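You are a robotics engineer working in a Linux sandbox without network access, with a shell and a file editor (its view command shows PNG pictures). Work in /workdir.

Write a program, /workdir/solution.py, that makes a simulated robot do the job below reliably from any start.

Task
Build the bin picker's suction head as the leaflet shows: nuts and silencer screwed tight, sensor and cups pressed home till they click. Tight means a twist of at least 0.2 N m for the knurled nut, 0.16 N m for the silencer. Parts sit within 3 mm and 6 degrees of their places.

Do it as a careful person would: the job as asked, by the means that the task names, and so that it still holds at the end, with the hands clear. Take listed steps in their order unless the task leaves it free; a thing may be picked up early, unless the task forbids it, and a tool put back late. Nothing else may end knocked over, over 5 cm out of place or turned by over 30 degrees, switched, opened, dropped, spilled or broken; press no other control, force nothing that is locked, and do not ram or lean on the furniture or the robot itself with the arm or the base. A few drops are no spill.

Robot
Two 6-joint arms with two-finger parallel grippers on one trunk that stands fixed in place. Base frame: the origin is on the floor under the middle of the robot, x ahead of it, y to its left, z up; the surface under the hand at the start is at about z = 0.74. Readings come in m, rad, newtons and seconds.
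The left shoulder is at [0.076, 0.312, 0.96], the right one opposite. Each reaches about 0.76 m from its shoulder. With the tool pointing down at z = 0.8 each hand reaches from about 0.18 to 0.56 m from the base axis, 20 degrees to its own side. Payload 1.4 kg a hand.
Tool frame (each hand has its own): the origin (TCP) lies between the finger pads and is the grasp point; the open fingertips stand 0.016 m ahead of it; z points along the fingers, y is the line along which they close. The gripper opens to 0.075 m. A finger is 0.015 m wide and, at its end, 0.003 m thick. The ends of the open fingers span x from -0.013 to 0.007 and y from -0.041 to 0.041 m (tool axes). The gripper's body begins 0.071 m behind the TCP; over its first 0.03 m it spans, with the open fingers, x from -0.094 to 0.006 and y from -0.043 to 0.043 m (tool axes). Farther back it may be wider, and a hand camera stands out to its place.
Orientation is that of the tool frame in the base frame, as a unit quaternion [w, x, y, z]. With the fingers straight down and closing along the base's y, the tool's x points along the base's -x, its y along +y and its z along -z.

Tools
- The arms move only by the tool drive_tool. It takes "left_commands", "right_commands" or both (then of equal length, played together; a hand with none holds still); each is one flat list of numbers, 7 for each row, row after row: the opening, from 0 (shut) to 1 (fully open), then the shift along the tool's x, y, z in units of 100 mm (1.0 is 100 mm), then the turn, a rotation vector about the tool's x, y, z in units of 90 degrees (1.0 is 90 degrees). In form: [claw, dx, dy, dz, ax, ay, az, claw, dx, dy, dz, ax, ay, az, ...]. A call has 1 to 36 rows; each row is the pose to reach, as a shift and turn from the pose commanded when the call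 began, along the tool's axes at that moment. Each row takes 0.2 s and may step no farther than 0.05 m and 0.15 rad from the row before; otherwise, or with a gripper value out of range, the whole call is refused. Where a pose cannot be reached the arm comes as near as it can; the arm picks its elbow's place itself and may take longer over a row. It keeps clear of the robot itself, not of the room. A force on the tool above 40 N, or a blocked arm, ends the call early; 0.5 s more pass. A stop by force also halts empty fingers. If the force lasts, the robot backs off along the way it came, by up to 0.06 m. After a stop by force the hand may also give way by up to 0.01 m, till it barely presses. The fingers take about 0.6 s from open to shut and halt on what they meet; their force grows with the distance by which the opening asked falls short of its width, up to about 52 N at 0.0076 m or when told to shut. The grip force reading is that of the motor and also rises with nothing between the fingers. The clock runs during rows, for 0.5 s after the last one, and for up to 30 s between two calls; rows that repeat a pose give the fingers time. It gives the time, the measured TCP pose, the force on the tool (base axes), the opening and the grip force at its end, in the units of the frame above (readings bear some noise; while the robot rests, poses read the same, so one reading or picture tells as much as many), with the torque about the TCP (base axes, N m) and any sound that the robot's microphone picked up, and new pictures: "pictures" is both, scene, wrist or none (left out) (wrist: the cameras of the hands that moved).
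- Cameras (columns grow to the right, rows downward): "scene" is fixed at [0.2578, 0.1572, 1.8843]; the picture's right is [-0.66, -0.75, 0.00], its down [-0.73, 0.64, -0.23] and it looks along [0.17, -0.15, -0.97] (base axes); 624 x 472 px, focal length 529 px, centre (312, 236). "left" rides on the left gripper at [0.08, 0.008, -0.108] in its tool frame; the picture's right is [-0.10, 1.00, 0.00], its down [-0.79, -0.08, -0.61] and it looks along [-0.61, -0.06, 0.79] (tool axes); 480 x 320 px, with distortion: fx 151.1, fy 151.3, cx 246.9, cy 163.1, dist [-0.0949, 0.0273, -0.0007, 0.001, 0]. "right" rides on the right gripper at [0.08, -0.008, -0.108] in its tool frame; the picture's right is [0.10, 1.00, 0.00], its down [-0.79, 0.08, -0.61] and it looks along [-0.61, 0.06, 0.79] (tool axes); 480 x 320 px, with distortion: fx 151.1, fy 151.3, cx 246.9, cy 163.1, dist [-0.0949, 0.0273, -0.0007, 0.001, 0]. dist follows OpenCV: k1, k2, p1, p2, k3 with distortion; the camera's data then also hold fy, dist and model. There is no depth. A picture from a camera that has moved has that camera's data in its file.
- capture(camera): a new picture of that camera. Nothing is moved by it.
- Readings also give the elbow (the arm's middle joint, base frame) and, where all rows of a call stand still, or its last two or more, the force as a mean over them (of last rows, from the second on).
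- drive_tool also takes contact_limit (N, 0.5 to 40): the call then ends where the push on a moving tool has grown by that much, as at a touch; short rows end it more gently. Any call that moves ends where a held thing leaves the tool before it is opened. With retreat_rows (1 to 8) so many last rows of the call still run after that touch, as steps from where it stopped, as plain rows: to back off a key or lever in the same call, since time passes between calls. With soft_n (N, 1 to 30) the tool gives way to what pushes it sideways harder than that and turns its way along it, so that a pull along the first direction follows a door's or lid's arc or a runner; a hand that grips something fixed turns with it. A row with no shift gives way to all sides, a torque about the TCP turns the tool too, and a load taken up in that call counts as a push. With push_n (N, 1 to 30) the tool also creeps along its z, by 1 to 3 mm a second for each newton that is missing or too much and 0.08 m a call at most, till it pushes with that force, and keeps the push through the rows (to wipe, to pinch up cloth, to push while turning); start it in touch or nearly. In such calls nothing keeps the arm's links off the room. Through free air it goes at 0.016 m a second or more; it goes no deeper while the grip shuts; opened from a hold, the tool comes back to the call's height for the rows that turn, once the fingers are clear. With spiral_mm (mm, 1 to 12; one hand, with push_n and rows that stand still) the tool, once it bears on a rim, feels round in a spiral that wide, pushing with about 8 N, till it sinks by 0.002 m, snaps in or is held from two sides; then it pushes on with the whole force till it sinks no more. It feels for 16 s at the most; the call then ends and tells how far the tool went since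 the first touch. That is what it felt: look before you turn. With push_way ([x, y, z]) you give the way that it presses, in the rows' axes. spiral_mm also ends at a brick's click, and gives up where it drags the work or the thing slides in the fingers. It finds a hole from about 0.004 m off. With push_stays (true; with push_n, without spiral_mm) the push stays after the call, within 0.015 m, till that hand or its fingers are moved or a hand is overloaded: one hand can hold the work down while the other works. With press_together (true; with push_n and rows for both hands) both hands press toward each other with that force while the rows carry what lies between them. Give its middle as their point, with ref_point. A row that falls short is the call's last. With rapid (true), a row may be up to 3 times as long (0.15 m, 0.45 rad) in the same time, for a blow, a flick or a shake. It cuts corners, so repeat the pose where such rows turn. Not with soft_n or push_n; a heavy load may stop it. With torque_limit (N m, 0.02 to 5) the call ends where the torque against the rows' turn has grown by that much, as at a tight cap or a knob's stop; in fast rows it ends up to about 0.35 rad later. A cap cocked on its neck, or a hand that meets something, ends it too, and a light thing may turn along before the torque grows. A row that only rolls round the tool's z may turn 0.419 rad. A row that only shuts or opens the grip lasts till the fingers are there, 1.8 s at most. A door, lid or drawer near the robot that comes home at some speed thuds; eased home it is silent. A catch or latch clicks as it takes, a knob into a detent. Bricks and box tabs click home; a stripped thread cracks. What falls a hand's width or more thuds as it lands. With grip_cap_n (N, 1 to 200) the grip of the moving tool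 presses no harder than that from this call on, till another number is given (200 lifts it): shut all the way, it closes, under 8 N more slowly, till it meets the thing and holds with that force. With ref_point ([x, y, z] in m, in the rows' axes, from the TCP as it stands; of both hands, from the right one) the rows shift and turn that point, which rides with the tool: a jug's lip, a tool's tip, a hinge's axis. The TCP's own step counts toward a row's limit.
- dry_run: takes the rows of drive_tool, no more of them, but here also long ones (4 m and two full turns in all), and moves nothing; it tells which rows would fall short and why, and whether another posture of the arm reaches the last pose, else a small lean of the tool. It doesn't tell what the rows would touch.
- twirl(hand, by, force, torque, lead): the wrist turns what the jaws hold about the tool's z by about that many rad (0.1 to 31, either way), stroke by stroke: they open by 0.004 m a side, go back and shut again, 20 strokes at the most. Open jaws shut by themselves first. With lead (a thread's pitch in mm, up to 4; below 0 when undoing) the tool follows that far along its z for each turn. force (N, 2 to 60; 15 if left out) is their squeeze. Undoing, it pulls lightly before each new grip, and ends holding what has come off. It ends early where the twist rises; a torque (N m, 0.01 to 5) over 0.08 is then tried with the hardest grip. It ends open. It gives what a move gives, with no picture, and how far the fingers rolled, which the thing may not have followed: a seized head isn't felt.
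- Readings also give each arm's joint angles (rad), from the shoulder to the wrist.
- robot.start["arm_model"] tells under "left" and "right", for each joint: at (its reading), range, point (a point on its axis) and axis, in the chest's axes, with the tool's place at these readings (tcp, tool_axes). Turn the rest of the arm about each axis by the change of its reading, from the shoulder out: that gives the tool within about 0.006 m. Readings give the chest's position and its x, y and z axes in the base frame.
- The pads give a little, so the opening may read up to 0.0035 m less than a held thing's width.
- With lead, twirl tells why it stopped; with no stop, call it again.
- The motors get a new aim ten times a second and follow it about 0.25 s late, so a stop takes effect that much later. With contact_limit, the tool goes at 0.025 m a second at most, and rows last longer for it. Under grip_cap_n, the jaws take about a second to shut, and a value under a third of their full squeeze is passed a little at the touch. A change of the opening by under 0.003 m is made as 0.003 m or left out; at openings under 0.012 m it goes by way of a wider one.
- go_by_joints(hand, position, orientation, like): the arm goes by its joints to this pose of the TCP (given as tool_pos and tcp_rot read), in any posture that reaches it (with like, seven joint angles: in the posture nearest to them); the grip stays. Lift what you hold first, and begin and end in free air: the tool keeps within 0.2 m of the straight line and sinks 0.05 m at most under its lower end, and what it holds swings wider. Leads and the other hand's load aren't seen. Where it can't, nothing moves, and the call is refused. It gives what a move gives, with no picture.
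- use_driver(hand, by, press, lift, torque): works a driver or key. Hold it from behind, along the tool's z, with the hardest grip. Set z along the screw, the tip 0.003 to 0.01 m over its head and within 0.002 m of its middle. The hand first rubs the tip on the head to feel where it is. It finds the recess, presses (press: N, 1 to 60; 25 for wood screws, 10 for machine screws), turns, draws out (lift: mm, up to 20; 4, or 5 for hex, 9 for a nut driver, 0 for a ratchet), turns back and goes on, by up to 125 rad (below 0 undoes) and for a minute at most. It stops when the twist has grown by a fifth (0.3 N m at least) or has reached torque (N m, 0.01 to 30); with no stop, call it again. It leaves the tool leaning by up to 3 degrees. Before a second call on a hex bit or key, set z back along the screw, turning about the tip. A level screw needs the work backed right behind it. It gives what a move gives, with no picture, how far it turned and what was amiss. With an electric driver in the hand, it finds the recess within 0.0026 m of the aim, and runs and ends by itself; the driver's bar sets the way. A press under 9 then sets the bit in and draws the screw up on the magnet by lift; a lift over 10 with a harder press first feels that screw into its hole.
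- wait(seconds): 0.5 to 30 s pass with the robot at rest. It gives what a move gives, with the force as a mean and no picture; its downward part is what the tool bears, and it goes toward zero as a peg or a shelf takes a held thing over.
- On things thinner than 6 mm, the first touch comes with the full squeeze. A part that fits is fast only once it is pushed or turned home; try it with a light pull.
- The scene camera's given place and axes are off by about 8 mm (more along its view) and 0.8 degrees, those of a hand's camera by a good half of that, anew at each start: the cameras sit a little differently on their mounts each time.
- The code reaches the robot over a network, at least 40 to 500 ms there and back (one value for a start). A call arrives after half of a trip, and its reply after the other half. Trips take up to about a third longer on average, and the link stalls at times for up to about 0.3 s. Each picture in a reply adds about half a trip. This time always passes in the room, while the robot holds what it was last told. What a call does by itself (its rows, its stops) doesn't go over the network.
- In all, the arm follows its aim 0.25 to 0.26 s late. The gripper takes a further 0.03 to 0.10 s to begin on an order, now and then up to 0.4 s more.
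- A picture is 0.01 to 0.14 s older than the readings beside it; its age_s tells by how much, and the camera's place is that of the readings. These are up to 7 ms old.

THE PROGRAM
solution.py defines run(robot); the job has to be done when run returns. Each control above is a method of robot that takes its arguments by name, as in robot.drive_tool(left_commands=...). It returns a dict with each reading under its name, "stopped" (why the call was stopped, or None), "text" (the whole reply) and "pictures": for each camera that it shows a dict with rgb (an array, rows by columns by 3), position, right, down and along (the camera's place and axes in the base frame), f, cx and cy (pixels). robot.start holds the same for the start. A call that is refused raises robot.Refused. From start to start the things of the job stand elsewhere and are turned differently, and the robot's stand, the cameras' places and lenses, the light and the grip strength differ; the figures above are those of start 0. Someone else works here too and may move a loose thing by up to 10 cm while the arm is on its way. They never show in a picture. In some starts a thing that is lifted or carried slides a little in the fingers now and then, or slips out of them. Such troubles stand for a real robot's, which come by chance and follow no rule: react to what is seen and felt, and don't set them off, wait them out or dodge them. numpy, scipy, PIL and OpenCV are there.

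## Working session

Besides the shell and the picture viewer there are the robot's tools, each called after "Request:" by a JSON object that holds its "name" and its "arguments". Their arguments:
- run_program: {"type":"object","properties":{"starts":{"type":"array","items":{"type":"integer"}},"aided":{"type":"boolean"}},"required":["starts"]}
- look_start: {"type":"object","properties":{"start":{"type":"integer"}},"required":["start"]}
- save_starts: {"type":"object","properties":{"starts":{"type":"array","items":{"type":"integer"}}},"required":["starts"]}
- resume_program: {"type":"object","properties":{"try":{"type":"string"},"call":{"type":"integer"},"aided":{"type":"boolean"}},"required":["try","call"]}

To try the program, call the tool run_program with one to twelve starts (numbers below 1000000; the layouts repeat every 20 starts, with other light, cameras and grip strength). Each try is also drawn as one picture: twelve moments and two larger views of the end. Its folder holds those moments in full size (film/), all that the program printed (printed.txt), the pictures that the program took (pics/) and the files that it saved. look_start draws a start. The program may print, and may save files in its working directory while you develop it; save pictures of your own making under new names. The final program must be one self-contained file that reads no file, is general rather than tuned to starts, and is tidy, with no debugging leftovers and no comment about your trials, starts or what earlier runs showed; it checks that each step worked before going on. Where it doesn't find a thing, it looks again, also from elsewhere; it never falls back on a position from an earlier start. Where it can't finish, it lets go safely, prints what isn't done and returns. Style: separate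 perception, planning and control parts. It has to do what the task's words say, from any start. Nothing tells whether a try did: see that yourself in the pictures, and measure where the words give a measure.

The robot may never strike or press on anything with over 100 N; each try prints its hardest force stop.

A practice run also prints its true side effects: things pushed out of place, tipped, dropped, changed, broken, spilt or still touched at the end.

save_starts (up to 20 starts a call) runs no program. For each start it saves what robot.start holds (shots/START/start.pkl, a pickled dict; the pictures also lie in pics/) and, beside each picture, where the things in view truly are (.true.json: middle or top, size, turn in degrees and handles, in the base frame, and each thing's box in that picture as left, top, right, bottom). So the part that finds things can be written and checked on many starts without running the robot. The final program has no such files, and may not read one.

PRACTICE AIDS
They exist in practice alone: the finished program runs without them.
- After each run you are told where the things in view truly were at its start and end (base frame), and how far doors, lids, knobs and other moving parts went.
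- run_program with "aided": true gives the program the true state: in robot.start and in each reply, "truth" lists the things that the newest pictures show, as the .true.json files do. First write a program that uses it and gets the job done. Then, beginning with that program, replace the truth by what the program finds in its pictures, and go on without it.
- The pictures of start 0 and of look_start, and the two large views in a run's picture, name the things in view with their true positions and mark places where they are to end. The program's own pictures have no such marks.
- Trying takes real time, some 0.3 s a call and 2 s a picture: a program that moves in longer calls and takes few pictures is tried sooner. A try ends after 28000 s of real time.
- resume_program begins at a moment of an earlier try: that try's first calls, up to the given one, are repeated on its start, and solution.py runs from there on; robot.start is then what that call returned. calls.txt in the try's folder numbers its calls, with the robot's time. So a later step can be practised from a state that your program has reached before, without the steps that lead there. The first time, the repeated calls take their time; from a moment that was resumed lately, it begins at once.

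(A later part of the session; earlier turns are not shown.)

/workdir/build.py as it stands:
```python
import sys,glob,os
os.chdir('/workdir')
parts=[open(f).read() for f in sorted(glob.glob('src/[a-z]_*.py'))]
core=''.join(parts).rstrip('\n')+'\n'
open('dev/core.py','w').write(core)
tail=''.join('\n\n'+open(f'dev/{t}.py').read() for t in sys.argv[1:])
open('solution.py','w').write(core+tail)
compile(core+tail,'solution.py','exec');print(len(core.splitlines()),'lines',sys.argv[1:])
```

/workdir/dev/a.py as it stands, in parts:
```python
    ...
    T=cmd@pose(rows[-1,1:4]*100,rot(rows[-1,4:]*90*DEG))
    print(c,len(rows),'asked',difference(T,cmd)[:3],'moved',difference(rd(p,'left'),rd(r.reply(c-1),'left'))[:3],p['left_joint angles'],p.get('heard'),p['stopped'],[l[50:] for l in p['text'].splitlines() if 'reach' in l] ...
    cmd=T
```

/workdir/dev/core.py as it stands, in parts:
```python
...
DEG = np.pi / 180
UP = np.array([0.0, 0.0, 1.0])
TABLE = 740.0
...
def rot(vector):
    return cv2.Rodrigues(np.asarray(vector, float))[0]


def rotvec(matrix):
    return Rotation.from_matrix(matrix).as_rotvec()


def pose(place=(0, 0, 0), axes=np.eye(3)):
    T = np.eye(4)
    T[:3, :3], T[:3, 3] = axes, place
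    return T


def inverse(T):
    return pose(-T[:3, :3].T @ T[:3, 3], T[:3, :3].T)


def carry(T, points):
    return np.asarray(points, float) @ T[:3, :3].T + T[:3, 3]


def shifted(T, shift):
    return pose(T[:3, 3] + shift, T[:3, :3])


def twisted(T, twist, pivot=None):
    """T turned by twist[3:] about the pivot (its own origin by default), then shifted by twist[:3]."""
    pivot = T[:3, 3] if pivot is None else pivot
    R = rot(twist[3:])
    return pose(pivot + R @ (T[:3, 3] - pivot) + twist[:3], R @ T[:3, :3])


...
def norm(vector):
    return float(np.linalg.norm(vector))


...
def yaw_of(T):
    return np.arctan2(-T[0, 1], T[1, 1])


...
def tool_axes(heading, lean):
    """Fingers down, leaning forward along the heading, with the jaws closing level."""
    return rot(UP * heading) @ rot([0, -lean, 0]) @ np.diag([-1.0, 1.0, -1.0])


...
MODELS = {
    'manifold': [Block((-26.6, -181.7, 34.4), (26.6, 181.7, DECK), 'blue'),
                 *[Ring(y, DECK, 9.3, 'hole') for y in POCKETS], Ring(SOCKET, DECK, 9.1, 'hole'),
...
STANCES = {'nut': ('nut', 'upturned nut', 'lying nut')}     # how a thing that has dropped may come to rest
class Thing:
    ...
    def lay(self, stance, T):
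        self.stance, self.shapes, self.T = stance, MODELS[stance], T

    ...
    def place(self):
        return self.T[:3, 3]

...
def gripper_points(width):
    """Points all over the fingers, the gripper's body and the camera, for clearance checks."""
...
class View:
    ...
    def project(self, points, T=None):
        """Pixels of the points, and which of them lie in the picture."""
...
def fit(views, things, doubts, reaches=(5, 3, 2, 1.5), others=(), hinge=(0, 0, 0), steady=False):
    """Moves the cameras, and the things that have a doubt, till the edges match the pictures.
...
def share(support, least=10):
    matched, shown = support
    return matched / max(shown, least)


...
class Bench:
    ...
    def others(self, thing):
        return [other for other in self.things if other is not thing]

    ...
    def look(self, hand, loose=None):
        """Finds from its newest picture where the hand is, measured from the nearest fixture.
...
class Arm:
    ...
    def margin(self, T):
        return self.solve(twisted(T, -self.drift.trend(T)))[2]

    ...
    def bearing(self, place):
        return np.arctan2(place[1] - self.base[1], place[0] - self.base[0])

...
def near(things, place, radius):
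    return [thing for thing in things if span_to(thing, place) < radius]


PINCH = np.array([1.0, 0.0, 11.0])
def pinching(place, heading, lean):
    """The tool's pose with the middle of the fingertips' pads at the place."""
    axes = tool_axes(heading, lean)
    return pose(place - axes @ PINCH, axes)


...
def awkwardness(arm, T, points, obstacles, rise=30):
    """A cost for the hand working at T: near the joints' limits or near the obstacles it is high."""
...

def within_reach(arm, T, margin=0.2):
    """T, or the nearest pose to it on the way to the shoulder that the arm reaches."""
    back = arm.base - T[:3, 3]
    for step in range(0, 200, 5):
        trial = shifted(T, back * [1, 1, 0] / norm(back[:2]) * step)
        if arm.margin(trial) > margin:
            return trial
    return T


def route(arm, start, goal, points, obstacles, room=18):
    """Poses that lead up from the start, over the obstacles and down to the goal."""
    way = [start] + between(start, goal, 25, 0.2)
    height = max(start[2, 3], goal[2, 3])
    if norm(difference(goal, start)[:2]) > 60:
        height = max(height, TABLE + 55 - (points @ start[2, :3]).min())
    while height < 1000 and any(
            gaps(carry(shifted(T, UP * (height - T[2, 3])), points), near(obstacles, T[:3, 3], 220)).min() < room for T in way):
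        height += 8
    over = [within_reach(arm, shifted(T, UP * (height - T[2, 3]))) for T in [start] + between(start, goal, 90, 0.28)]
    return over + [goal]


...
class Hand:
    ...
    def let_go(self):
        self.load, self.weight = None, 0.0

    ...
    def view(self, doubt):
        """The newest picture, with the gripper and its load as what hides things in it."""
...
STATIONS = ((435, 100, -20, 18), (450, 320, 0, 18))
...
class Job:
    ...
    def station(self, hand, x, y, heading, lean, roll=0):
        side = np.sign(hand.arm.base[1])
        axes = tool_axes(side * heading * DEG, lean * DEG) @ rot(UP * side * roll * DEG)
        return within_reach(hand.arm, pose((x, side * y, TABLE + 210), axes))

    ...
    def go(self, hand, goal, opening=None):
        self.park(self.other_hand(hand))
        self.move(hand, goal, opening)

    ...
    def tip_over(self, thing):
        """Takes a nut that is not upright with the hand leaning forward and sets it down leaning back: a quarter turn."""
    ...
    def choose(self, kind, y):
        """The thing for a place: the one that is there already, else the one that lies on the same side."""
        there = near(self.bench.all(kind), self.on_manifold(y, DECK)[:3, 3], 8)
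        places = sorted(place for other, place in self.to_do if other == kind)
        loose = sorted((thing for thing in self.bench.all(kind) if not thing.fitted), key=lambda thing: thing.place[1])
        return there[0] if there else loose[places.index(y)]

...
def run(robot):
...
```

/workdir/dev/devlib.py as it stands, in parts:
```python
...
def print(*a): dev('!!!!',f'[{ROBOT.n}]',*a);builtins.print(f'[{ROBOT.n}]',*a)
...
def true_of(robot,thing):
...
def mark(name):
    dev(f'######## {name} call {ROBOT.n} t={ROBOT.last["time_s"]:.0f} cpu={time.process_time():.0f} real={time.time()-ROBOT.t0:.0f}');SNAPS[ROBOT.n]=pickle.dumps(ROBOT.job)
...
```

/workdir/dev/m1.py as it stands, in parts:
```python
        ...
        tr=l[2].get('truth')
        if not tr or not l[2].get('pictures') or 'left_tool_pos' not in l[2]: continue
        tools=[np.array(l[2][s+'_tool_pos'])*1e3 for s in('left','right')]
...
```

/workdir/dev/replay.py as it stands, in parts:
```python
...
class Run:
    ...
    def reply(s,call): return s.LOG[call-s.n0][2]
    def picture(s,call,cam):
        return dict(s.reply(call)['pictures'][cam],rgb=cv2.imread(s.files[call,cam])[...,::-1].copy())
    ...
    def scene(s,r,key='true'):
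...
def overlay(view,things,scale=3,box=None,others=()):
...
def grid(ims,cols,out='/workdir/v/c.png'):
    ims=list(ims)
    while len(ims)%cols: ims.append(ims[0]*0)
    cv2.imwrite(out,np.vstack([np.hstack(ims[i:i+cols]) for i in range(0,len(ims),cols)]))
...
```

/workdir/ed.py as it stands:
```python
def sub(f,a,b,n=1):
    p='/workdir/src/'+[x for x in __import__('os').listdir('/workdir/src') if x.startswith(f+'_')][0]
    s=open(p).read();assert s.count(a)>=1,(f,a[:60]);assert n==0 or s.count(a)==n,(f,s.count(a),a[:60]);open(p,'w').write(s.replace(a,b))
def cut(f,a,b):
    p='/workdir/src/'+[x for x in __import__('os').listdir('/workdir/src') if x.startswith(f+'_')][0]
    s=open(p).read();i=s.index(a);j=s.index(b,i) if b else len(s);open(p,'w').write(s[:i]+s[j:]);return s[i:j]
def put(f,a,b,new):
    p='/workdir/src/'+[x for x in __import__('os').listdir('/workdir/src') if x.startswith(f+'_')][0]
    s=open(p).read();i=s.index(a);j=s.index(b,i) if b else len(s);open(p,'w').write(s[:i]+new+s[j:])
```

```bash
cd /workdir; cat > dev/tours.py <<'E'
def truly(job,robot,thing,stance=None):
    r=true_of(robot,thing);d=r[0]-r[1];t=r[2]['tilt']
    thing.lay(stance or ('nut' if t<45 else 'upturned nut' if t>135 else 'lying nut'),shifted(thing.T,np.r_[d[:2],TABLE-thing.place[2]]))
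    builtins.print(robot.n,'truly',r[0],t,r[2]['yaw'])
def tour(job,robot,thing,heads=((-60,42),(-20,36),(20,48),(60,42))):
    for hand in job.hands:
        side=np.sign(hand.arm.base[1]);place=thing.place;heading=hand.arm.bearing(place)
        over=within_reach(hand.arm,pose(np.r_[place[:2],TABLE+170]-rot(UP*heading)[:,0]*40,tool_axes(heading,20*DEG)))
        for T in (job.station(hand,*STATIONS[0]),over):
            job.go(hand,T,75);job.bench.look(hand)
        for h,l in heads:
            T=pinching(place+UP*43,h*DEG,l*DEG)
            if awkwardness(hand.arm,T,gripper_points(41),job.bench.others(thing))<8:
                job.go(hand,T,41);job.bench.look(hand)
E
cat > dev/x18.py <<'E'
RESUME=('035_start113',157)
def exp(robot):
    job=Job(robot);hand=job.hands[1];thing=hand.load;hand.let_go();thing.T=pose((476,91,740))
    truly(job,robot,thing);tour(job,robot,thing)
E
python3 build.py devlib tours x18
```

```text
1735 lines ['devlib', 'tours', 'x18']
```

Request:
{"name": "resume_program", "arguments": {"try": "035_start113", "call": 157, "aided": true}}

```text
start 113: the program ran to its end; ended at 550 s after 8 calls; force stops 0; side effects: sh nut1 is still touched; picture: runs/036_start113/film.png
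truly, at the start (base frame, m): filter cartridge middle [0.476, -0.18, 0.757], turned -90.0 degrees; filter cartridge middle [0.476, -0.264, 0.757], turned -90.0 degrees; filter cartridge middle [0.476, -0.306, 0.757], turned -90.0 degrees; filter cartridge middle [0.476, -0.39, 0.757], turned -90.0 degrees; ejector nozzle middle [0.476, -0.222, 0.764], turned -90.0 degrees; gasket middle [0.581, -0.305, 0.756], turned -90.0 degrees; cup plate middle [0.581, 0.405, 0.769], turned -90.0 degrees; knurled nut middle [0.452, 0.097, 0.748], turned -59.0 degrees; knurled nut middle [0.456, 0.222, 0.748], turned -84.0 degrees; silencer middle [0.486, -0.025, 0.758], turned -120.0 degrees; proximity sensor middle [0.476, -0.348, 0.766], turned -90.0 degrees; large suction cup middle [0.476, 0.478, 0.763], turned -90.0 degrees; small suction cup middle [0.476, 0.416, 0.763], turned -90.0 degrees; small suction cup middle [0.476, 0.292, 0.763], turned -90.0 degrees; large suction cup middle [0.476, 0.354, 0.763], turned -90.0 degrees
truly, at the end (base frame, m): ejector nozzle middle [0.566, 0.21, 0.808], turned -48.0 degrees; gasket middle [0.566, 0.049, 0.806], turned -90.0 degrees; cup plate middle [0.566, 0.05, 0.823], turned -90.0 degrees; knurled nut middle [0.326, -0.415, 0.95], turned -113.0 degrees; knurled nut middle [0.566, 0.154, 0.832], turned -113.0 degrees; silencer middle [0.486, -0.025, 0.758], turned -120.0 degrees; proximity sensor middle [0.476, -0.348, 0.766], turned -90.0 degrees; large suction cup middle [0.476, 0.478, 0.763], turned -90.0 degrees; small suction cup middle [0.476, 0.416, 0.763], turned -90.0 degrees; small suction cup middle [0.476, 0.292, 0.763], turned -90.0 degrees; large suction cup middle [0.476, 0.354, 0.763], turned -90.0 degrees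; leaflet middle [0.819, 0.115, 0.873], turned -106.0 degrees
157 truly [450.0 94.0 855.0] 1 -59.0
Traceback (most recent call last):
  File "solution.py", line 1831, in run
    try: globals().get('exp',_run)(robot)
         ~~~~~~~~~~~~~~~~~~~~~~~~~^^^^^^^
  File "solution.py", line 1880, in exp
    truly(job,robot,thing);tour(job,robot,thing)
                           ~~~~^^^^^^^^^^^^^^^^^
  File "solution.py", line 1870, in tour
    job.go(hand,T,75);job.bench.look(hand)
    ~~~~~~^^^^^^^^^^^
  File "solution.py", line 1283, in go
    self.park(self.other_hand(hand))
    ~~~~~~~~~^^^^^^^^^^^^^^^^^^^^^^^
  File "solution.py", line 1272, in park
    self.move(hand, goal, picture=False)
    ~~~~~~~~~^^^^^^^^^^^^^^^^^^^^^^^^^^^
  File "solution.py", line 1280, in move
    hand.travel([Leg(start, step=8), *legs, Leg(goal, opening=opening, step=20, rest=1)], picture)
    ~~~~~~~~~~~^^^^^^^^^^^^^^^^^^^^^^^^^^^^^^^^^^^^^^^^^^^^^^^^^^^^^^^^^^^^^^^^^^^^^^^^^^^^^^^^^^^
  File "solution.py", line 1169, in travel
    wanted = self.follow(legs, picture)
  File "solution.py", line 1793, in follow
    try: return _follow(self,legs,picture,**o)
                ~~~~~~~^^^^^^^^^^^^^^^^^^^^^^^
  File "solution.py", line 1162, in follow
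    raise Stopped(f"the {self.side} arm was stopped: {reply['stopped'] or 'out of reach'}")
core.Stopped: the left arm was stopped: out of reach
```

```bash
cd /workdir; cat > dev/x18.py <<'E'
RESUME=('033_start116',195)
def exp(robot):
    job=Job(robot);thing=job.choose('nut',-104);thing.lay('upturned nut',thing.T)
    e=lambda:(lambda r:(r[0].round(1),r[1]-r[0],r[2]['tilt'],r[2]['yaw']))(true_of(robot,thing))
    tour(job,robot,thing)
    for k in range(2):
        mark('tip');job.tip_over(thing);builtins.print(robot.n,thing.stance,e(),yaw_of(thing.T)/DEG)
        tour(job,robot,thing,((-80,42),(-40,36),(0,42),(40,48),(80,42)))
E
python3 build.py devlib tours x18
```

```text
1735 lines ['devlib', 'tours', 'x18']
```

Request:
{"name": "resume_program", "arguments": {"try": "033_start116", "call": 195, "aided": true}}

```text
start 116: the program ran to its end; ended at 598 s after 7 calls; force stops 0; side effects: none; picture: runs/037_start116/film.png
truly, at the start (base frame, m): filter cartridge middle [0.526, -0.23, 0.757], turned -90.0 degrees; filter cartridge middle [0.526, -0.314, 0.757], turned -90.0 degrees; filter cartridge middle [0.526, -0.356, 0.757], turned -90.0 degrees; filter cartridge middle [0.526, -0.44, 0.757], turned -90.0 degrees; ejector nozzle middle [0.526, -0.272, 0.764], turned -90.0 degrees; gasket middle [0.631, -0.355, 0.756], turned -90.0 degrees; cup plate middle [0.631, 0.355, 0.769], turned -90.0 degrees; knurled nut middle [0.477, 0.108, 0.748], turned -96.0 degrees; knurled nut middle [0.497, 0.057, 0.748], turned -103.0 degrees; silencer middle [0.57, -0.175, 0.758], turned -108.0 degrees; proximity sensor middle [0.526, -0.398, 0.766], turned -90.0 degrees; large suction cup middle [0.526, 0.428, 0.763], turned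 -90.0 degrees; small suction cup middle [0.526, 0.366, 0.763], turned -90.0 degrees; small suction cup middle [0.526, 0.242, 0.763], turned -90.0 degrees; large suction cup middle [0.526, 0.304, 0.763], turned -90.0 degrees
truly, at the end (base frame, m): ejector nozzle middle [0.616, 0.159, 0.808], turned -25.0 degrees; gasket middle [0.615, -0.001, 0.806], turned -90.0 degrees; cup plate middle [0.616, -0.001, 0.823], turned -90.0 degrees; knurled nut middle [0.445, 0.046, 0.748], turned 49.0 degrees; knurled nut middle [0.616, 0.104, 0.832], turned -118.0 degrees; silencer middle [0.57, -0.175, 0.758], turned -108.0 degrees; proximity sensor middle [0.526, -0.398, 0.766], turned -90.0 degrees; large suction cup middle [0.526, 0.428, 0.763], turned -90.0 degrees; small suction cup middle [0.526, 0.366, 0.763], turned -90.0 degrees; small suction cup middle [0.526, 0.242, 0.763], turned -90.0 degrees; large suction cup middle [0.526, 0.304, 0.763], turned -90.0 degrees; leaflet middle [0.801, -0.037, 0.873], turned -85.0 degrees
Traceback (most recent call last):
  File "solution.py", line 1831, in run
    try: globals().get('exp',_run)(robot)
         ~~~~~~~~~~~~~~~~~~~~~~~~~^^^^^^^
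  File "solution.py", line 1881, in exp
    tour(job,robot,thing)
    ~~~~^^^^^^^^^^^^^^^^^
  File "solution.py", line 1870, in tour
    job.go(hand,T,75);job.bench.look(hand)
    ~~~~~~^^^^^^^^^^^
  File "solution.py", line 1283, in go
    self.park(self.other_hand(hand))
    ~~~~~~~~~^^^^^^^^^^^^^^^^^^^^^^^
  File "solution.py", line 1272, in park
    self.move(hand, goal, picture=False)
    ~~~~~~~~~^^^^^^^^^^^^^^^^^^^^^^^^^^^
  File "solution.py", line 1280, in move
    hand.travel([Leg(start, step=8), *legs, Leg(goal, opening=opening, step=20, rest=1)], picture)
    ~~~~~~~~~~~^^^^^^^^^^^^^^^^^^^^^^^^^^^^^^^^^^^^^^^^^^^^^^^^^^^^^^^^^^^^^^^^^^^^^^^^^^^^^^^^^^^
  File "solution.py", line 1169, in travel
    wanted = self.follow(legs, picture)
  File "solution.py", line 1793, in follow
    try: return _follow(self,legs,picture,**o)
                ~~~~~~~^^^^^^^^^^^^^^^^^^^^^^^
  File "solution.py", line 1162, in follow
    raise Stopped(f"the {self.side} arm was stopped: {reply['stopped'] or 'out of reach'}")
core.Stopped: the left arm was stopped: out of reach
```

```bash
cd /workdir; cut -c1-330 runs/037_start116/dev.txt | head -12; cd dev; OMP_NUM_THREADS=1 python3 - <<'E'
from replay import *
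r=Run('037_start116')
for c in (200,201,202): print(c,np.round(r.reply(c)['left_joint angles'],2).tolist(),r.reply(c)['left_tool_pos'])
print(r.reply(202)['text'][:600])
E
```

```text
[196] l move q=0.87 sur=[0.7 -0.3 1.2]  w=74.6 F=[1.4 0.5 0.2] Mz=-0.02 off=[1.9 -0.2 2.4] [0.3 0.0 0.0]
[197] l move q=1.00 sur=[-0.8 -0.1 0.3]  w=74.6 F=[-1.1 0.1 0.8] Mz=0.01 off=[0.1 1.1 0.1] [-0.2 -0.1 -0.0]
[198] l move q=0.81 sur=[-1.8 -0.5 -1.0]  w=40.6 F=[0.0 -0.6 0.5] Mz=-0.02 off=[-2.9 0.5 -0.4] [0.1 -0.7 0.4]
[199] l move q=0.95 sur=[1.7 1.5 -1.5]  w=40.6 F=[4.0 -3.2 -1.3] Mz=-0.01 off=[2.0 2.2 -2.2] [0.3 0.1 -0.6]
[200] l move q=0.94 sur=[-0.6 0.3 -0.7]  w=40.6 F=[0.7 0.3 1.0] Mz=0.02 off=[-1.0 -0.5 -1.1] [0.1 0.6 0.4]
[201] l move q=0.94 sur=[0.7 -2.0 -1.7]  w=40.6 F=[1.0 -2.1 0.8] Mz=0.00 off=[0.7 -1.8 -3.2] [-0.4 -0.3 0.2]
[202] l move w=40.6 F=[-2.0 3.7 -0.2] Mz=0.03 off=[104.2 -381.3 -61.7] [15.2 -23.0 49.3]
      TEXT ['left hand out of reach, approached as far as the arm can: row 7 (row 7: joint 4 at its end (1 is at the shoulder); short by 0.023 m and 0.017 rad)']
Traceback (most recent call last):
  File "solution.py", line 1831, in run
    try: globals().get('exp',_run)(robot)
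         ~~~~~~~~~~~~~~~~~~~~~~~~~^^^^^^^
200 [0.79, 0.69, 0.0, 1.82, 0.22, 2.3, 0.96] [0.4355, 0.0382, 0.7908]
201 [0.77, 1.05, 0.0, 1.06, 1.24, 2.26, 1.86] [0.439, 0.0359, 0.7898]
202 [0.77, 0.95, 0.0, 0.85, 1.53, 2.26, 1.86] [0.44, 0.0372, 0.8874]
time_s: 598.0
left_tool_pos: [0.44, 0.0372, 0.8874]
left_tcp_rot: [0.304, -0.459, 0.817, 0.174]
left_wrist_force: [-2.0, 3.7, -0.2]
left_moment: [-0.02, 0.01, 0.03]
left_width: 0.0406
left_finger_force: 0.0
left_joint angles: [0.766, 0.953, 0.0, 0.852, 1.529, 2.265, 1.859]
left_elbow: [0.2301, 0.137, 1.1129]
left hand out of reach, approached as far as the arm can: row 7 (row 7: joint 4 at its end (1 is at the shoulder); short by 0.023 m and 0.017 rad)
right_tool_pos: [0.3407, -0.4206, 0.9479]
right_tcp_rot: [0.125, 0.077, 0.989, -0.027]
right_wrist_force: [0.4, 0.2, 0.4]
right_moment: [0.0, 0
```

```bash
cd /workdir; python3 - <<'E'
from ed import *
put('e','def within_reach(arm, T, margin=0.2):','def route(','''def within_reach(arm, T, margin=0.2):
    """T, or the nearest pose that the arm reaches on the way to the shoulder, if need be in an easier attitude."""
    back = (arm.base - T[:3, 3]) * [1, 1, 0]
    ease = rotvec(tool_axes(arm.bearing(T[:3, 3]), 20 * DEG) @ T[:3, :3].T)
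    for twist in (np.r_[200 * back / norm(back), 0, 0, 0], np.r_[60 * back / norm(back), ease]):
        for part in np.arange(40) / 40:
            trial = twisted(T, part * twist)
            if arm.margin(trial) > margin:
                return trial
    return T


''')
E
python3 build.py devlib tours x18
```

```text
1737 lines ['devlib', 'tours', 'x18']
```

Request:
{"name": "resume_program", "arguments": {"try": "033_start116", "call": 195, "aided": true}}

```text
start 116: the program ran to its end; ended at 777 s after 58 calls; force stops 0; side effects: none; picture: runs/038_start116/film.png
truly, at the start (base frame, m): filter cartridge middle [0.526, -0.23, 0.757], turned -90.0 degrees; filter cartridge middle [0.526, -0.314, 0.757], turned -90.0 degrees; filter cartridge middle [0.526, -0.356, 0.757], turned -90.0 degrees; filter cartridge middle [0.526, -0.44, 0.757], turned -90.0 degrees; ejector nozzle middle [0.526, -0.272, 0.764], turned -90.0 degrees; gasket middle [0.631, -0.355, 0.756], turned -90.0 degrees; cup plate middle [0.631, 0.355, 0.769], turned -90.0 degrees; knurled nut middle [0.477, 0.108, 0.748], turned -96.0 degrees; knurled nut middle [0.497, 0.057, 0.748], turned -103.0 degrees; silencer middle [0.57, -0.175, 0.758], turned -108.0 degrees; proximity sensor middle [0.526, -0.398, 0.766], turned -90.0 degrees; large suction cup middle [0.526, 0.428, 0.763], turned -90.0 degrees; small suction cup middle [0.526, 0.366, 0.763], turned -90.0 degrees; small suction cup middle [0.526, 0.242, 0.763], turned -90.0 degrees; large suction cup middle [0.526, 0.304, 0.763], turned -90.0 degrees
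truly, at the end (base frame, m): ejector nozzle middle [0.616, 0.159, 0.808], turned -25.0 degrees; gasket middle [0.615, -0.001, 0.806], turned -90.0 degrees; cup plate middle [0.616, -0.001, 0.823], turned -90.0 degrees; knurled nut middle [0.348, 0.048, 0.748], turned 170.0 degrees; knurled nut middle [0.616, 0.104, 0.832], turned -118.0 degrees; silencer middle [0.57, -0.175, 0.758], turned -108.0 degrees; proximity sensor middle [0.526, -0.398, 0.766], turned -90.0 degrees; large suction cup middle [0.526, 0.428, 0.763], turned -90.0 degrees; small suction cup middle [0.526, 0.366, 0.763], turned -90.0 degrees; small suction cup middle [0.526, 0.242, 0.763], turned -90.0 degrees; large suction cup middle [0.526, 0.304, 0.763], turned -90.0 degrees
216 lying nut (array([346.0, 48.0, 754.0]), array([-4.6, 0.4, -0.2]), 90, 125.0) 32.38403487942051
240 nut (array([348.0, 48.0, 748.0]), array([-3.3, 0.0, -0.4]), 0, 170.0) 33.76431547896936
```

```bash
cd /workdir; awk '/#### tip/,0' runs/038_start116/dev.txt | cut -c1-200 | head -40; cd dev; OMP_NUM_THREADS=1 python3 replay.py 038_start116 3 1 None 211 212 213 214 216 234 235 237 240 2>&1 | tail -3
```

```text
######## tip call 207 t=616 cpu=2 real=33
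---- pick nut [445.9 45.4 740.0] l c=0.9 ln=48 h=-0>
[208] r move w=40.8 F=[-1.7 0.2 0.9] Mz=0.03 off=[-1.1 1.2 -0.6] [0.2 -0.2 -0.0]
[209] l move q=0.92 sur=[-0.5 -0.6 0.1] nut:0.84 w=40.6 F=[0.7 0.9 1.6] Mz=0.04 off=[-1.6 -0.7 -1.4] [-0.2 -0.2 -0.5] TRUE=[445  46 748] 180/49 e-t=[-1.4 0.9 -0.4]
[210] l settle q=0.68 sur=[-0.4 0.8 0.3] nut:0.70 w=40.6 F=[-0.5 0.7 -0.1] Mz=0.04 off=[0.8 0.9 1.5] [-0.1 0.3 0.0] TRUE=[445  46 748] 180/49 e-t=[-1.3 0.6 0.4]
[211] l pick q=0.69 sur=[-0.5 0.0 0.1] nut:0.62 w=25.6 F=[-0.4 -0.2 0.8] Mz=0.02 TRUE=[445  46 748] 180/49 e-t=[-1.3 0.5 0.1]
[212] l move q=0.72 sur=[-0.9 2.7 -1.5]  w=25.6 F=[0.5 -0.1 0.5] Mz=-0.01 off=[-1.5 3.7 -3.2] [0.3 0.3 0.0] TRUE=[342  52 776] 180/82 e-t=[-2.2 1.4 1.5]
[213] l tip_over q=-1.00 sur=[0.0 0.0 0.0]  w=25.6 F=[-0.1 0.5 -0.6] Mz=-0.04 off=[3.6 -2.2 -0.0] [-0.2 -0.7 -0.1] TRUE=[347  45 765] 97/118 e-t=[-3.3 1.5 0.0]
[214] l tip_over q=-1.00 sur=[0.0 0.0 0.0]  w=25.6 F=[-1.2 0.5 3.5] Mz=-0.03 off=[0.4 -0.1 -1.3] [0.1 -0.2 0.1] TRUE=[344  47 754] 97/118 e-t=[-3.5 1.6 -0.3]
[216] l tip_over q=0.81 sur=[0.1 0.6 -2.0] nut:0.76 w=40.8 F=[-1.4 4.0 1.3] Mz=-0.01 off=[0.1 0.3 -1.2] [0.3 -0.5 0.1] TRUE=[346  48 754] 90/125 e-t=[-4.6 0.4 -0.3]
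[217] l move q=0.89 sur=[-0.2 -0.2 0.7]  w=74.8 F=[-3.0 1.0 -0.7] Mz=-0.03 off=[0.7 -1.7 2.3] [-0.2 0.1 -0.1]
[218] l move q=0.90 sur=[-4.8 2.5 2.6]  w=74.8 F=[-0.2 0.2 0.3] Mz=0.06 off=[-6.0 3.9 -0.5] [-0.1 0.2 -0.3]
[219] l move q=0.42 sur=[0.1 -0.4 -1.5]  w=40.8 F=[-0.7 -0.4 1.7] Mz=-0.03 off=[-0.4 -0.3 -3.0] [0.1 -0.5 0.6]
[220] l move q=-1.00 sur=[0.0 0.0 0.0]  w=40.8 F=[-1.1 0.9 0.9] Mz=-0.02 off=[-1.4 2.0 -1.0] [0.2 0.1 -0.1]
[221] l move q=0.91 sur=[-1.3 -0.5 -0.9]  w=40.8 F=[-0.4 -0.2 0.3] Mz=-0.02 off=[-1.2 0.2 -1.7] [0.1 -0.4 -0.4]
[222] l move q=0.88 sur=[1.0 0.7 -1.3]  w=40.8 F=[-0.6 0.9 0.3] Mz=0.02 off=[1.2 1.0 -0.7] [-0.3 -0.2 -0.2]
[223] l move w=40.8 F=[0.6 0.1 0.6] Mz=0.03 off=[0.1 -0.5 1.5] [0.1 -0.3 0.2]
[224] r move q=0.87 sur=[-0.8 -0.2 0.5]  w=74.8 F=[-0.9 -0.1 -0.3] Mz=0.01 off=[0.6 0.2 1.7] [0.1 -0.1 0.1]
[225] r move q=0.75 sur=[-1.7 -0.9 -1.0]  w=74.8 F=[-0.4 0.2 0.6] Mz=0.00 off=[-0.7 -1.0 -3.2] [-0.1 0.4 0.1]
[226] r move q=0.95 sur=[-0.3 -1.3 -3.0]  w=40.8 F=[-0.5 0.1 0.1] Mz=-0.04 off=[-0.1 -0.2 -2.7] [0.1 -0.5 -0.3]
[227] r move q=0.95 sur=[-1.2 -1.0 -1.0]  w=40.8 F=[-1.8 -1.5 0.2] Mz=-0.01 off=[-2.3 -3.4 -3.6] [-0.7 0.0 -0.1]
[228] r move q=0.90 sur=[0.5 -0.2 -0.6]  w=40.8 F=[-0.3 -1.4 0.5] Mz=0.00 off=[0.1 -2.1 -1.7] [-0.1 0.2 -0.0]
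[229] r move q=0.77 sur=[-1.7 1.5 -1.0]  w=40.8 F=[2.3 4.5 -1.4] Mz=-0.06 off=[-1.7 0.8 -1.0] [-0.1 0.0 -0.4]
######## tip call 229 t=696 cpu=9 real=110
---- pick nut [343.5 47.8 740.0] l c=0.0 ln=48 h=32>
[230] r move w=40.8 F=[-1.2 1.5 0.3] Mz=0.00 off=[-0.2 0.8 0.2] [0.1 -0.2 0.1]
[231] l move q=0.87 sur=[-1.3 -0.8 0.0] nut:0.78 w=40.8 F=[-0.4 0.1 0.8] Mz=0.00 off=[-2.7 -1.4 1.4] [0.0 0.1 -0.2] TRUE=[346  48 754] 90/125 e-t=[-4.5 0.1 -0.3]
[232] l settle q=0.69 sur=[0.6 1.0 -0.2] nut:0.69 w=40.8 F=[-0.3 0.0 0.1] Mz=0.02 off=[0.7 2.3 -0.6] [0.3 -0.0 0.2] TRUE=[346  48 754] 90/125 e-t=[-4.6 0.0 -0.1]
[233] l settle q=0.72 sur=[0.5 0.7 -0.8] nut:0.69 w=40.8 F=[0.7 0.5 -0.9] Mz=0.03 off=[1.9 -0.1 -0.3] [0.2 -0.2 0.0] TRUE=[346  48 754] 90/125 e-t=[-4.7 -0.0 -0.4]
[234] l settle q=0.63 sur=[-0.2 -0.5 0.2] nut:0.74 w=40.8 F=[1.3 -0.7 -0.8] Mz=0.00 off=[0.0 -0.8 1.1] [-0.2 0.3 0.1] TRUE=[346  48 754] 90/125 e-t=[-4.7 -0.1 0.1]
[235] l pick q=0.65 sur=[0.3 0.8 -0.2] nut:0.64 w=25.6 F=[0.1 0.3 0.1] Mz=0.00 TRUE=[346  48 754] 90/124 e-t=[-4.8 -0.1 -0.5]
[236] l move q=0.89 sur=[-1.0 -0.3 -1.4]  w=25.6 F=[0.2 1.2 -0.1] Mz=-0.01 off=[-1.8 -1.2 0.5] [-0.2 -0.4 -0.1] TRUE=[347  49 780] 90/126 e-t=[-6.0 0.2 -1.0]
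[237] l tip_over q=-1.00 sur=[0.0 0.0 0.0]  w=25.6 F=[-1.2 0.3 0.8] Mz=0.00 off=[0.9 -0.9 -1.7] [0.1 -0.2 0.2] TRUE=[347  48 753] 7/169 e-t=[-4.2 1.0 5.0]
[238] l tip_over q=-1.00 sur=[0.0 0.0 0.0]  w=25.6 F=[-0.6 0.4 4.1] Mz=-0.01 off=[1.4 -0.9 3.3] [-0.1 -0.1 0.1] TRUE=[348  48 749] 7/169 e-t=[-4.7 0.9 4.0]
[240] l tip_over q=0.87 sur=[1.1 -0.1 0.7] nut:0.87 w=40.8 F=[-1.1 4.3 1.3] Mz=-0.01 off=[-0.1 -0.6 1.5] [0.1 0.2 0.1] TRUE=[348  48 748] 0/170 e-t=[-3.3 0.0 -0.9]
[241] l move q=0.89 sur=[-0.5 -1.2 1.3]  w=74.8 F=[-0.6 -0.9 -0.5] Mz=0.04 off=[-0.3 -1.8 4.2] [-0.2 -0.2 -0.3]
[242] l move q=0.92 sur=[-2.3 1.3 0.3]  w=74.8 F=[-0.5 -1.5 0.5] Mz=0.02 off=[-2.9 1.4 -0.5] [-0.1 -0.1 -0.4]
[243] l move q=0.47 sur=[-1.3 -0.6 0.3]  w=40.8 F=[0.1 0.3 1.3] Mz=0.05 off=[-2.2 -0.4 -1.9] [0.1 0.4 0.1]
[244] l move q=0.92 sur=[1.9 -1.5 -0.9]  w=40.8 F=[1.6 -1.0 0.3] Mz=-0.02 off=[1.4 -1.1 -1.7] [0.5 0.4 0.1]
[245] l move q=0.91 sur=[0.7 0.1 -0.2]  w=40.8 F=[0.4 -0.2 0.8] Mz=0.01 off=[0.5 0.9 -0.4] [-0.1 -0.2 -0.2]
```

View /workdir/v/c.png

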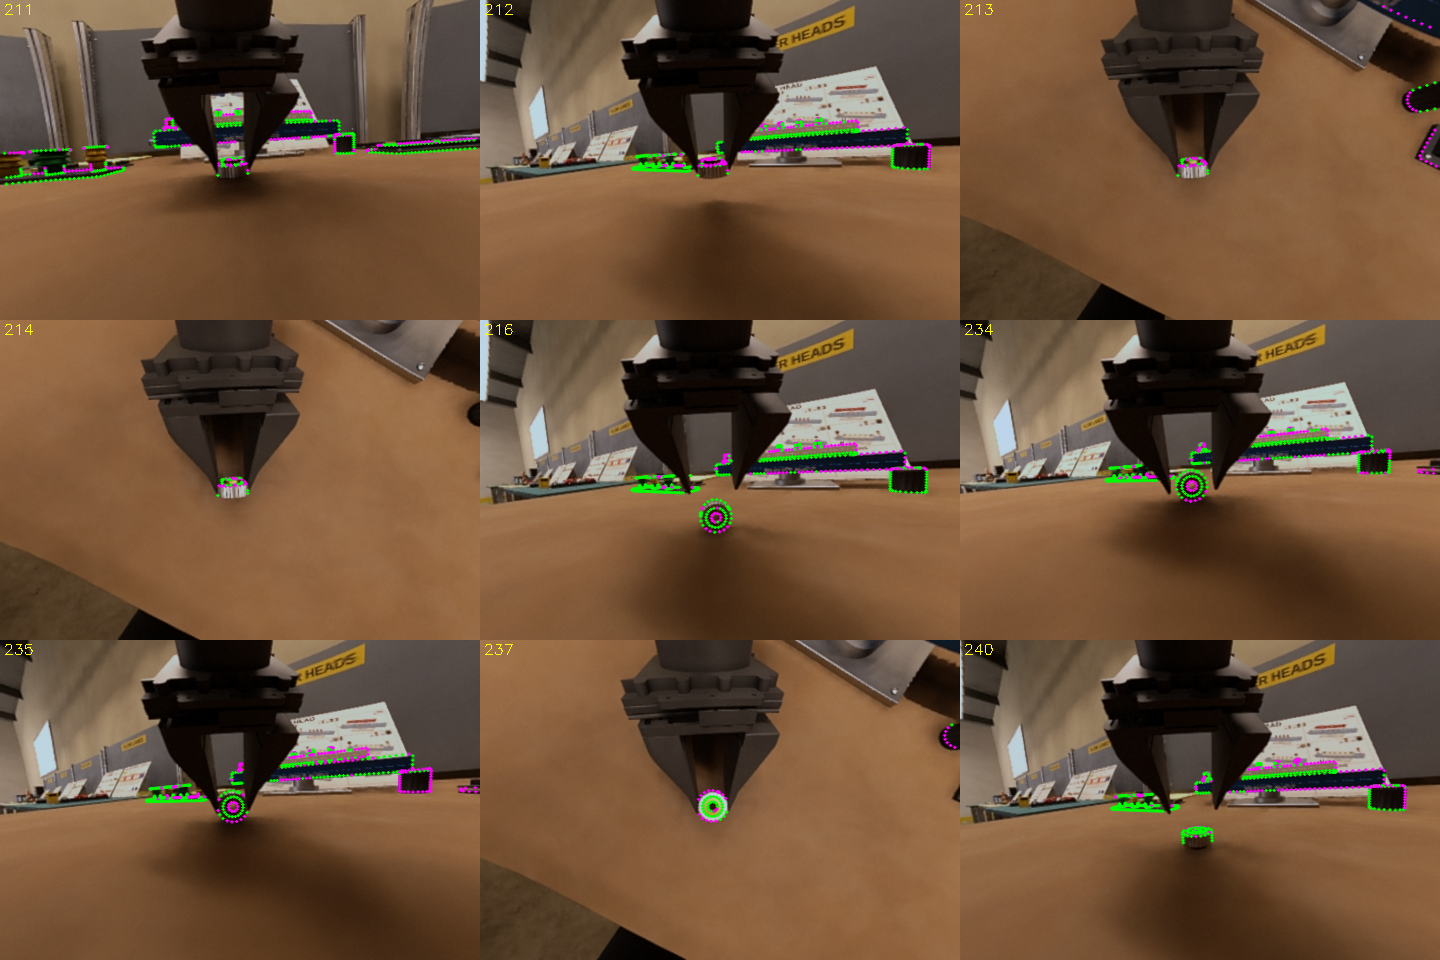

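```bash
cd /workdir/dev; export OMP_NUM_THREADS=1 OPENBLAS_NUM_THREADS=1; cat > n1.py <<'E'
# dataset of close views of a nut on the table
from replay import *
D=[]
for d in sorted(glob.glob('/workdir/runs/03[2348]_*')+glob.glob('/workdir/runs/026_*')+glob.glob('/workdir/runs/024_*')):
    try: run=Run(d)
    except Exception as e: print(d,e);continue
    seen=set()
    for r in run.LOOKS[::-1]:
        if r['call'] in seen or r['load'] is not None or 'true' not in r: continue
        seen.add(r['call'])
        tr=[t for t in run.reply(r['call']).get('truth') or [] if 'nut' in t['name'] and t['centre'][2]<0.76]
        for t in tr:
            c=np.array(t['centre'])*1e3;M=next(T for k,T,f in r['things'] if k=='manifold');o=np.array([50,-50,0])*(int(d.split('start')[1])%20==16)
            c=carry(M@inverse(pose(np.array([565.5,49.5,740])+o)),c);tip=carry(r['true'],PINCH)
            kind='near' if norm(tip[:2]-c[:2])<15 and 25<tip[2]-740<60 else 'far' if tip[2]>880 and norm(tip[:2]-c[:2])<120 and r['width']>60 else None
            if kind and (kind=='near' or t['tilt']>45 or len(D)%3==0) and r['call']>7:
                try: b,h,l=run.scene(r)
                except KeyError: continue
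                v=h.view((0,)*6);v.picture=dict(v.picture);v.image=None
                D.append(dict(run=d.split('/')[-1],call=r['call'],kind=kind,c=c,tilt=t['tilt'],yaw=t['yaw'],view=v,gain=h.gain,others=[(x.kind,x.T) for x in b.things if norm(x.place[:2]-c[:2])>25 or x.kind!='nut']))
pickle.dump(D,open('nuts.pkl','wb'))
import collections;print(collections.Counter((x['kind'],round(x['tilt']/90)) for x in D))
E
python3 n1.py; cat > n2.py <<'E'
from replay import *
import time
D=pickle.load(open('nuts.pkl','rb'));rng=np.random.default_rng(0)
def trials(x):
    v=x['view'];v.image=v.picture['rgb'].astype(np.float32)*np.float32(x['gain']);others=near([Thing(k,T) for k,T in x['others']],x['c'],200)
    p=np.r_[x['c'][:2]+rng.normal(0,2.5,2),TABLE];out={}
    for st in STANCES['nut']:
        best=(-1,)
        for yaw in (np.arange(0,360,45)*DEG if 'lying' in st else [0]):
            t=Thing('nut',pose(p,rot(UP*yaw)),st)
            s=fit([v],[t],{t:(6,6,0.8,0,0,0.3*t.lying)},(6,4,2.5,1.5),others,steady=True)[t]
            best=max(best,(share(s,35),s,t),key=lambda a:a[0])
        out[st]=best
    return out
if __name__=='__main__':
  R=[];t0=time.time()
  for x in D:
    o=trials(x);x['view'].image=None;k=[0,2,1][round(x['tilt']/90)];q=[o[s][0] for s in STANCES['nut']];m=q[k]-max(q[:k]+q[k+1:]);R.append((x['kind'],k,m,q[k]))
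    if k or m<0.08: print(x['run'],x['call'],x['kind'],k,np.round(q,2).tolist(),[o[s][1] for s in o],f'{m:.2f}',f"yaw {yaw_of(o['lying nut'][2].T)/DEG:.0f}" if k==2 else '',o[STANCES['nut'][k]][2].place[:2]-x['c'][:2])
  for kind in('near','far'):
    m=np.array([r[2:] for r in R if r[0]==kind and r[1]==0]);print(kind,len(m),np.percentile(m,[0,5,25,50,75],axis=0).T.round(2).tolist())
  print((time.time()-t0)/len(D))
E
python3 n2.py
```

```text
Counter({('near', 0): 81, ('near', 1): 11, ('near', 2): 11, ('far', 1): 6, ('far', 2): 5, ('far', 0): 3})
026_start8 188 far 2 [0.38, 0.38, 0.63] [(15, 40), (15, 39), (22, 29)] 0.24 yaw -56 [0.3 -1.0]
026_start8 186 far 2 [0.43, 0.51, 0.66] [(20, 47), (24, 47), (23, 29)] 0.15 yaw 108 [-0.0 -2.4]
026_start8 178 near 2 [0.14, 0.09, 0.14] [(5, 17), (3, 17), (5, 27)] 0.00 yaw -1 [4.6 -9.0]
026_start8 176 far 2 [0.55, 0.55, 0.69] [(26, 47), (26, 47), (24, 32)] 0.13 yaw 128 [0.9 -1.3]
032_start102 75 near 0 [0.58, 0.53, 0.52] [(31, 53), (28, 53), (30, 58)] 0.06  [-1.5 0.1]
032_start85 104 near 0 [0.06, 0.0, 0.14] [(2, 2), (0, 2), (5, 5)] -0.09  [-2.4 -0.1]
032_start85 21 near 0 [0.0, 0.0, 0.0] [(0, 0), (0, 0), (0, 0)] 0.00  [-3.4 -3.5]
033_start112 191 far 0 [0.94, 0.89, 0.47] [(50, 53), (47, 53), (17, 36)] 0.06  [0.2 -1.6]
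033_start113 161 near 1 [0.54, 0.88, 0.38] [(28, 52), (43, 49), (22, 58)] 0.34  [-2.9 -1.8]
033_start113 159 far 1 [0.77, 0.85, 0.48] [(41, 53), (45, 53), (19, 40)] 0.08  [0.1 -0.6]
033_start116 197 near 1 [0.61, 0.86, 0.54] [(33, 54), (44, 51), (19, 35)] 0.25  [1.4 3.4]
033_start116 94 far 1 [0.8, 0.81, 0.54] [(43, 54), (44, 54), (20, 37)] 0.02  [-0.1 -1.4]
033_start5 119 near 0 [0.0, 0.0, 0.17] [(0, 2), (0, 0), (6, 8)] -0.17  [-3.0 -6.0]
033_start5 30 near 0 [0.0, 0.0, 0.0] [(0, 0), (0, 0), (0, 0)] 0.00  [-1.3 -0.6]
033_start5 22 near 0 [0.0, 0.0, 0.0] [(0, 0), (0, 0), (0, 0)] 0.00  [4.5 -0.1]
034_start113 160 near 1 [0.48, 0.88, 0.4] [(26, 54), (45, 51), (14, 35)] 0.40  [-1.6 0.1]
038_start116 231 near 2 [0.39, 0.46, 0.78] [(21, 54), (23, 50), (45, 58)] 0.32 yaw 35 [-4.7 0.3]
038_start116 229 near 2 [0.26, 0.18, 0.49] [(14, 53), (9, 49), (17, 35)] 0.22 yaw -159 [-5.2 -0.8]
038_start116 228 near 2 [0.42, 0.39, 0.78] [(22, 52), (19, 49), (45, 58)] 0.35 yaw 38 [-4.8 -0.8]
038_start116 227 near 2 [0.33, 0.28, 0.81] [(18, 54), (14, 50), (47, 58)] 0.48 yaw 31 [-3.8 -0.5]
038_start116 226 near 2 [0.28, 0.3, 0.6] [(15, 53), (15, 50), (21, 35)] 0.30 yaw -135 [-2.8 1.7]
038_start116 225 far 2 [0.5, 0.43, 0.6] [(27, 54), (23, 54), (21, 35)] 0.10 yaw -170 [-1.8 1.4]
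038_start116 222 near 2 [0.38, 0.32, 0.74] [(20, 53), (16, 50), (43, 58)] 0.36 yaw 36 [-5.0 0.4]
038_start116 221 near 2 [0.3, 0.29, 0.78] [(16, 54), (15, 51), (45, 58)] 0.48 yaw 31 [-4.0 -1.1]
038_start116 220 near 2 [0.34, 0.26, 0.57] [(18, 53), (13, 50), (20, 35)] 0.23 yaw -137 [-3.4 -0.9]
038_start116 219 near 2 [0.28, 0.2, 0.71] [(15, 53), (10, 50), (25, 35)] 0.43 yaw 32 [-3.8 -0.9]
038_start116 218 far 2 [0.25, 0.34, 0.68] [(13, 53), (18, 53), (25, 37)] 0.34 yaw -140 [-5.2 -1.6]
038_start116 217 far 2 [0.25, 0.3, 0.69] [(13, 53), (16, 53), (25, 36)] 0.39 yaw 34 [-3.2 -2.5]
038_start116 216 near 2 [0.37, 0.27, 0.76] [(20, 54), (14, 51), (31, 41)] 0.39 yaw -145 [-2.8 2.2]
038_start116 209 near 1 [0.43, 0.82, 0.24] [(23, 54), (41, 50), (10, 41)] 0.39  [-1.7 0.9]
038_start116 207 near 1 [0.46, 0.92, 0.33] [(24, 52), (45, 49), (19, 58)] 0.46  [-2.4 -1.7]
038_start116 206 near 1 [0.44, 0.88, 0.29] [(24, 54), (44, 50), (17, 58)] 0.44  [-3.2 -0.9]
038_start116 205 near 1 [0.51, 0.86, 0.31] [(27, 53), (43, 50), (11, 35)] 0.35  [-3.0 2.2]
038_start116 204 far 1 [0.81, 0.85, 0.58] [(42, 52), (44, 52), (22, 38)] 0.04  [-0.6 1.6]
038_start116 201 near 1 [0.51, 0.9, 0.34] [(27, 53), (45, 50), (20, 58)] 0.39  [-0.9 0.0]
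038_start116 200 near 1 [0.47, 0.88, 0.24] [(25, 53), (44, 50), (10, 41)] 0.41  [-2.2 0.1]
038_start116 199 near 1 [0.54, 0.81, 0.49] [(29, 54), (42, 52), (20, 41)] 0.27  [-2.0 1.4]
038_start116 198 near 1 [0.54, 0.92, 0.26] [(28, 52), (45, 49), (9, 35)] 0.38  [-1.6 -0.3]
038_start116 197 far 1 [0.85, 0.89, 0.54] [(45, 53), (47, 53), (19, 35)] 0.04  [-0.2 -1.7]
038_start116 196 far 1 [0.87, 0.91, 0.56] [(46, 53), (48, 53), (20, 36)] 0.04  [-0.3 -0.7]
near 81 [[-0.17, 0.0, 0.26, 0.29, 0.34], [0.0, 0.06, 0.81, 0.85, 0.89]]
far 3 [[0.06, 0.06, 0.09, 0.13, 0.15], [0.81, 0.82, 0.87, 0.93, 0.93]]
0.11637532609140772
```

```bash
cd /workdir/dev; export OMP_NUM_THREADS=1 OPENBLAS_NUM_THREADS=1; cat > n3.py <<'E'
from n2 import *
ims=[]
for x in D:
    if round(x['tilt']/90)!=1: continue
    v=x['view'];v.image=v.picture['rgb'].astype(np.float32)*np.float32(x['gain']);others=near([Thing(k,T) for k,T in x['others']],x['c'],200)
    yaw=35*DEG if x['run'][:3]=='038' else 123*DEG
    t=Thing('nut',pose(np.r_[x['c'][:2],TABLE],rot(UP*yaw)),'lying nut');s=fit([v],[t],{t:(6,6,0.8,0,0,0.05)},(6,4,2.5,1.5),others,steady=True)[t]
    u=Thing('nut',pose(np.r_[x['c'][:2],TABLE],rot(UP*(yaw+np.pi))),'lying nut');s2=fit([v],[u],{u:(6,6,0.8,0,0,0.05)},(6,4,2.5,1.5),others,steady=True)[u]
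    p=v.project(x['c'][None])[0][0];a,b=int(479-p[0]),int(319-p[1]);a,b=np.clip(a,25,455),np.clip(b,25,295)
    for th in ([],[t]):
        im=overlay(v,th,5,(a-25,b-25,a+25,b+25),others);cv2.putText(im,f"{x['call']} {s} {s2}",(3,14),0,0.45,(0,255,255),1);ims.append(im)
grid(ims[:32],8)
E
python3 n3.py
```

```text
(no output)
```

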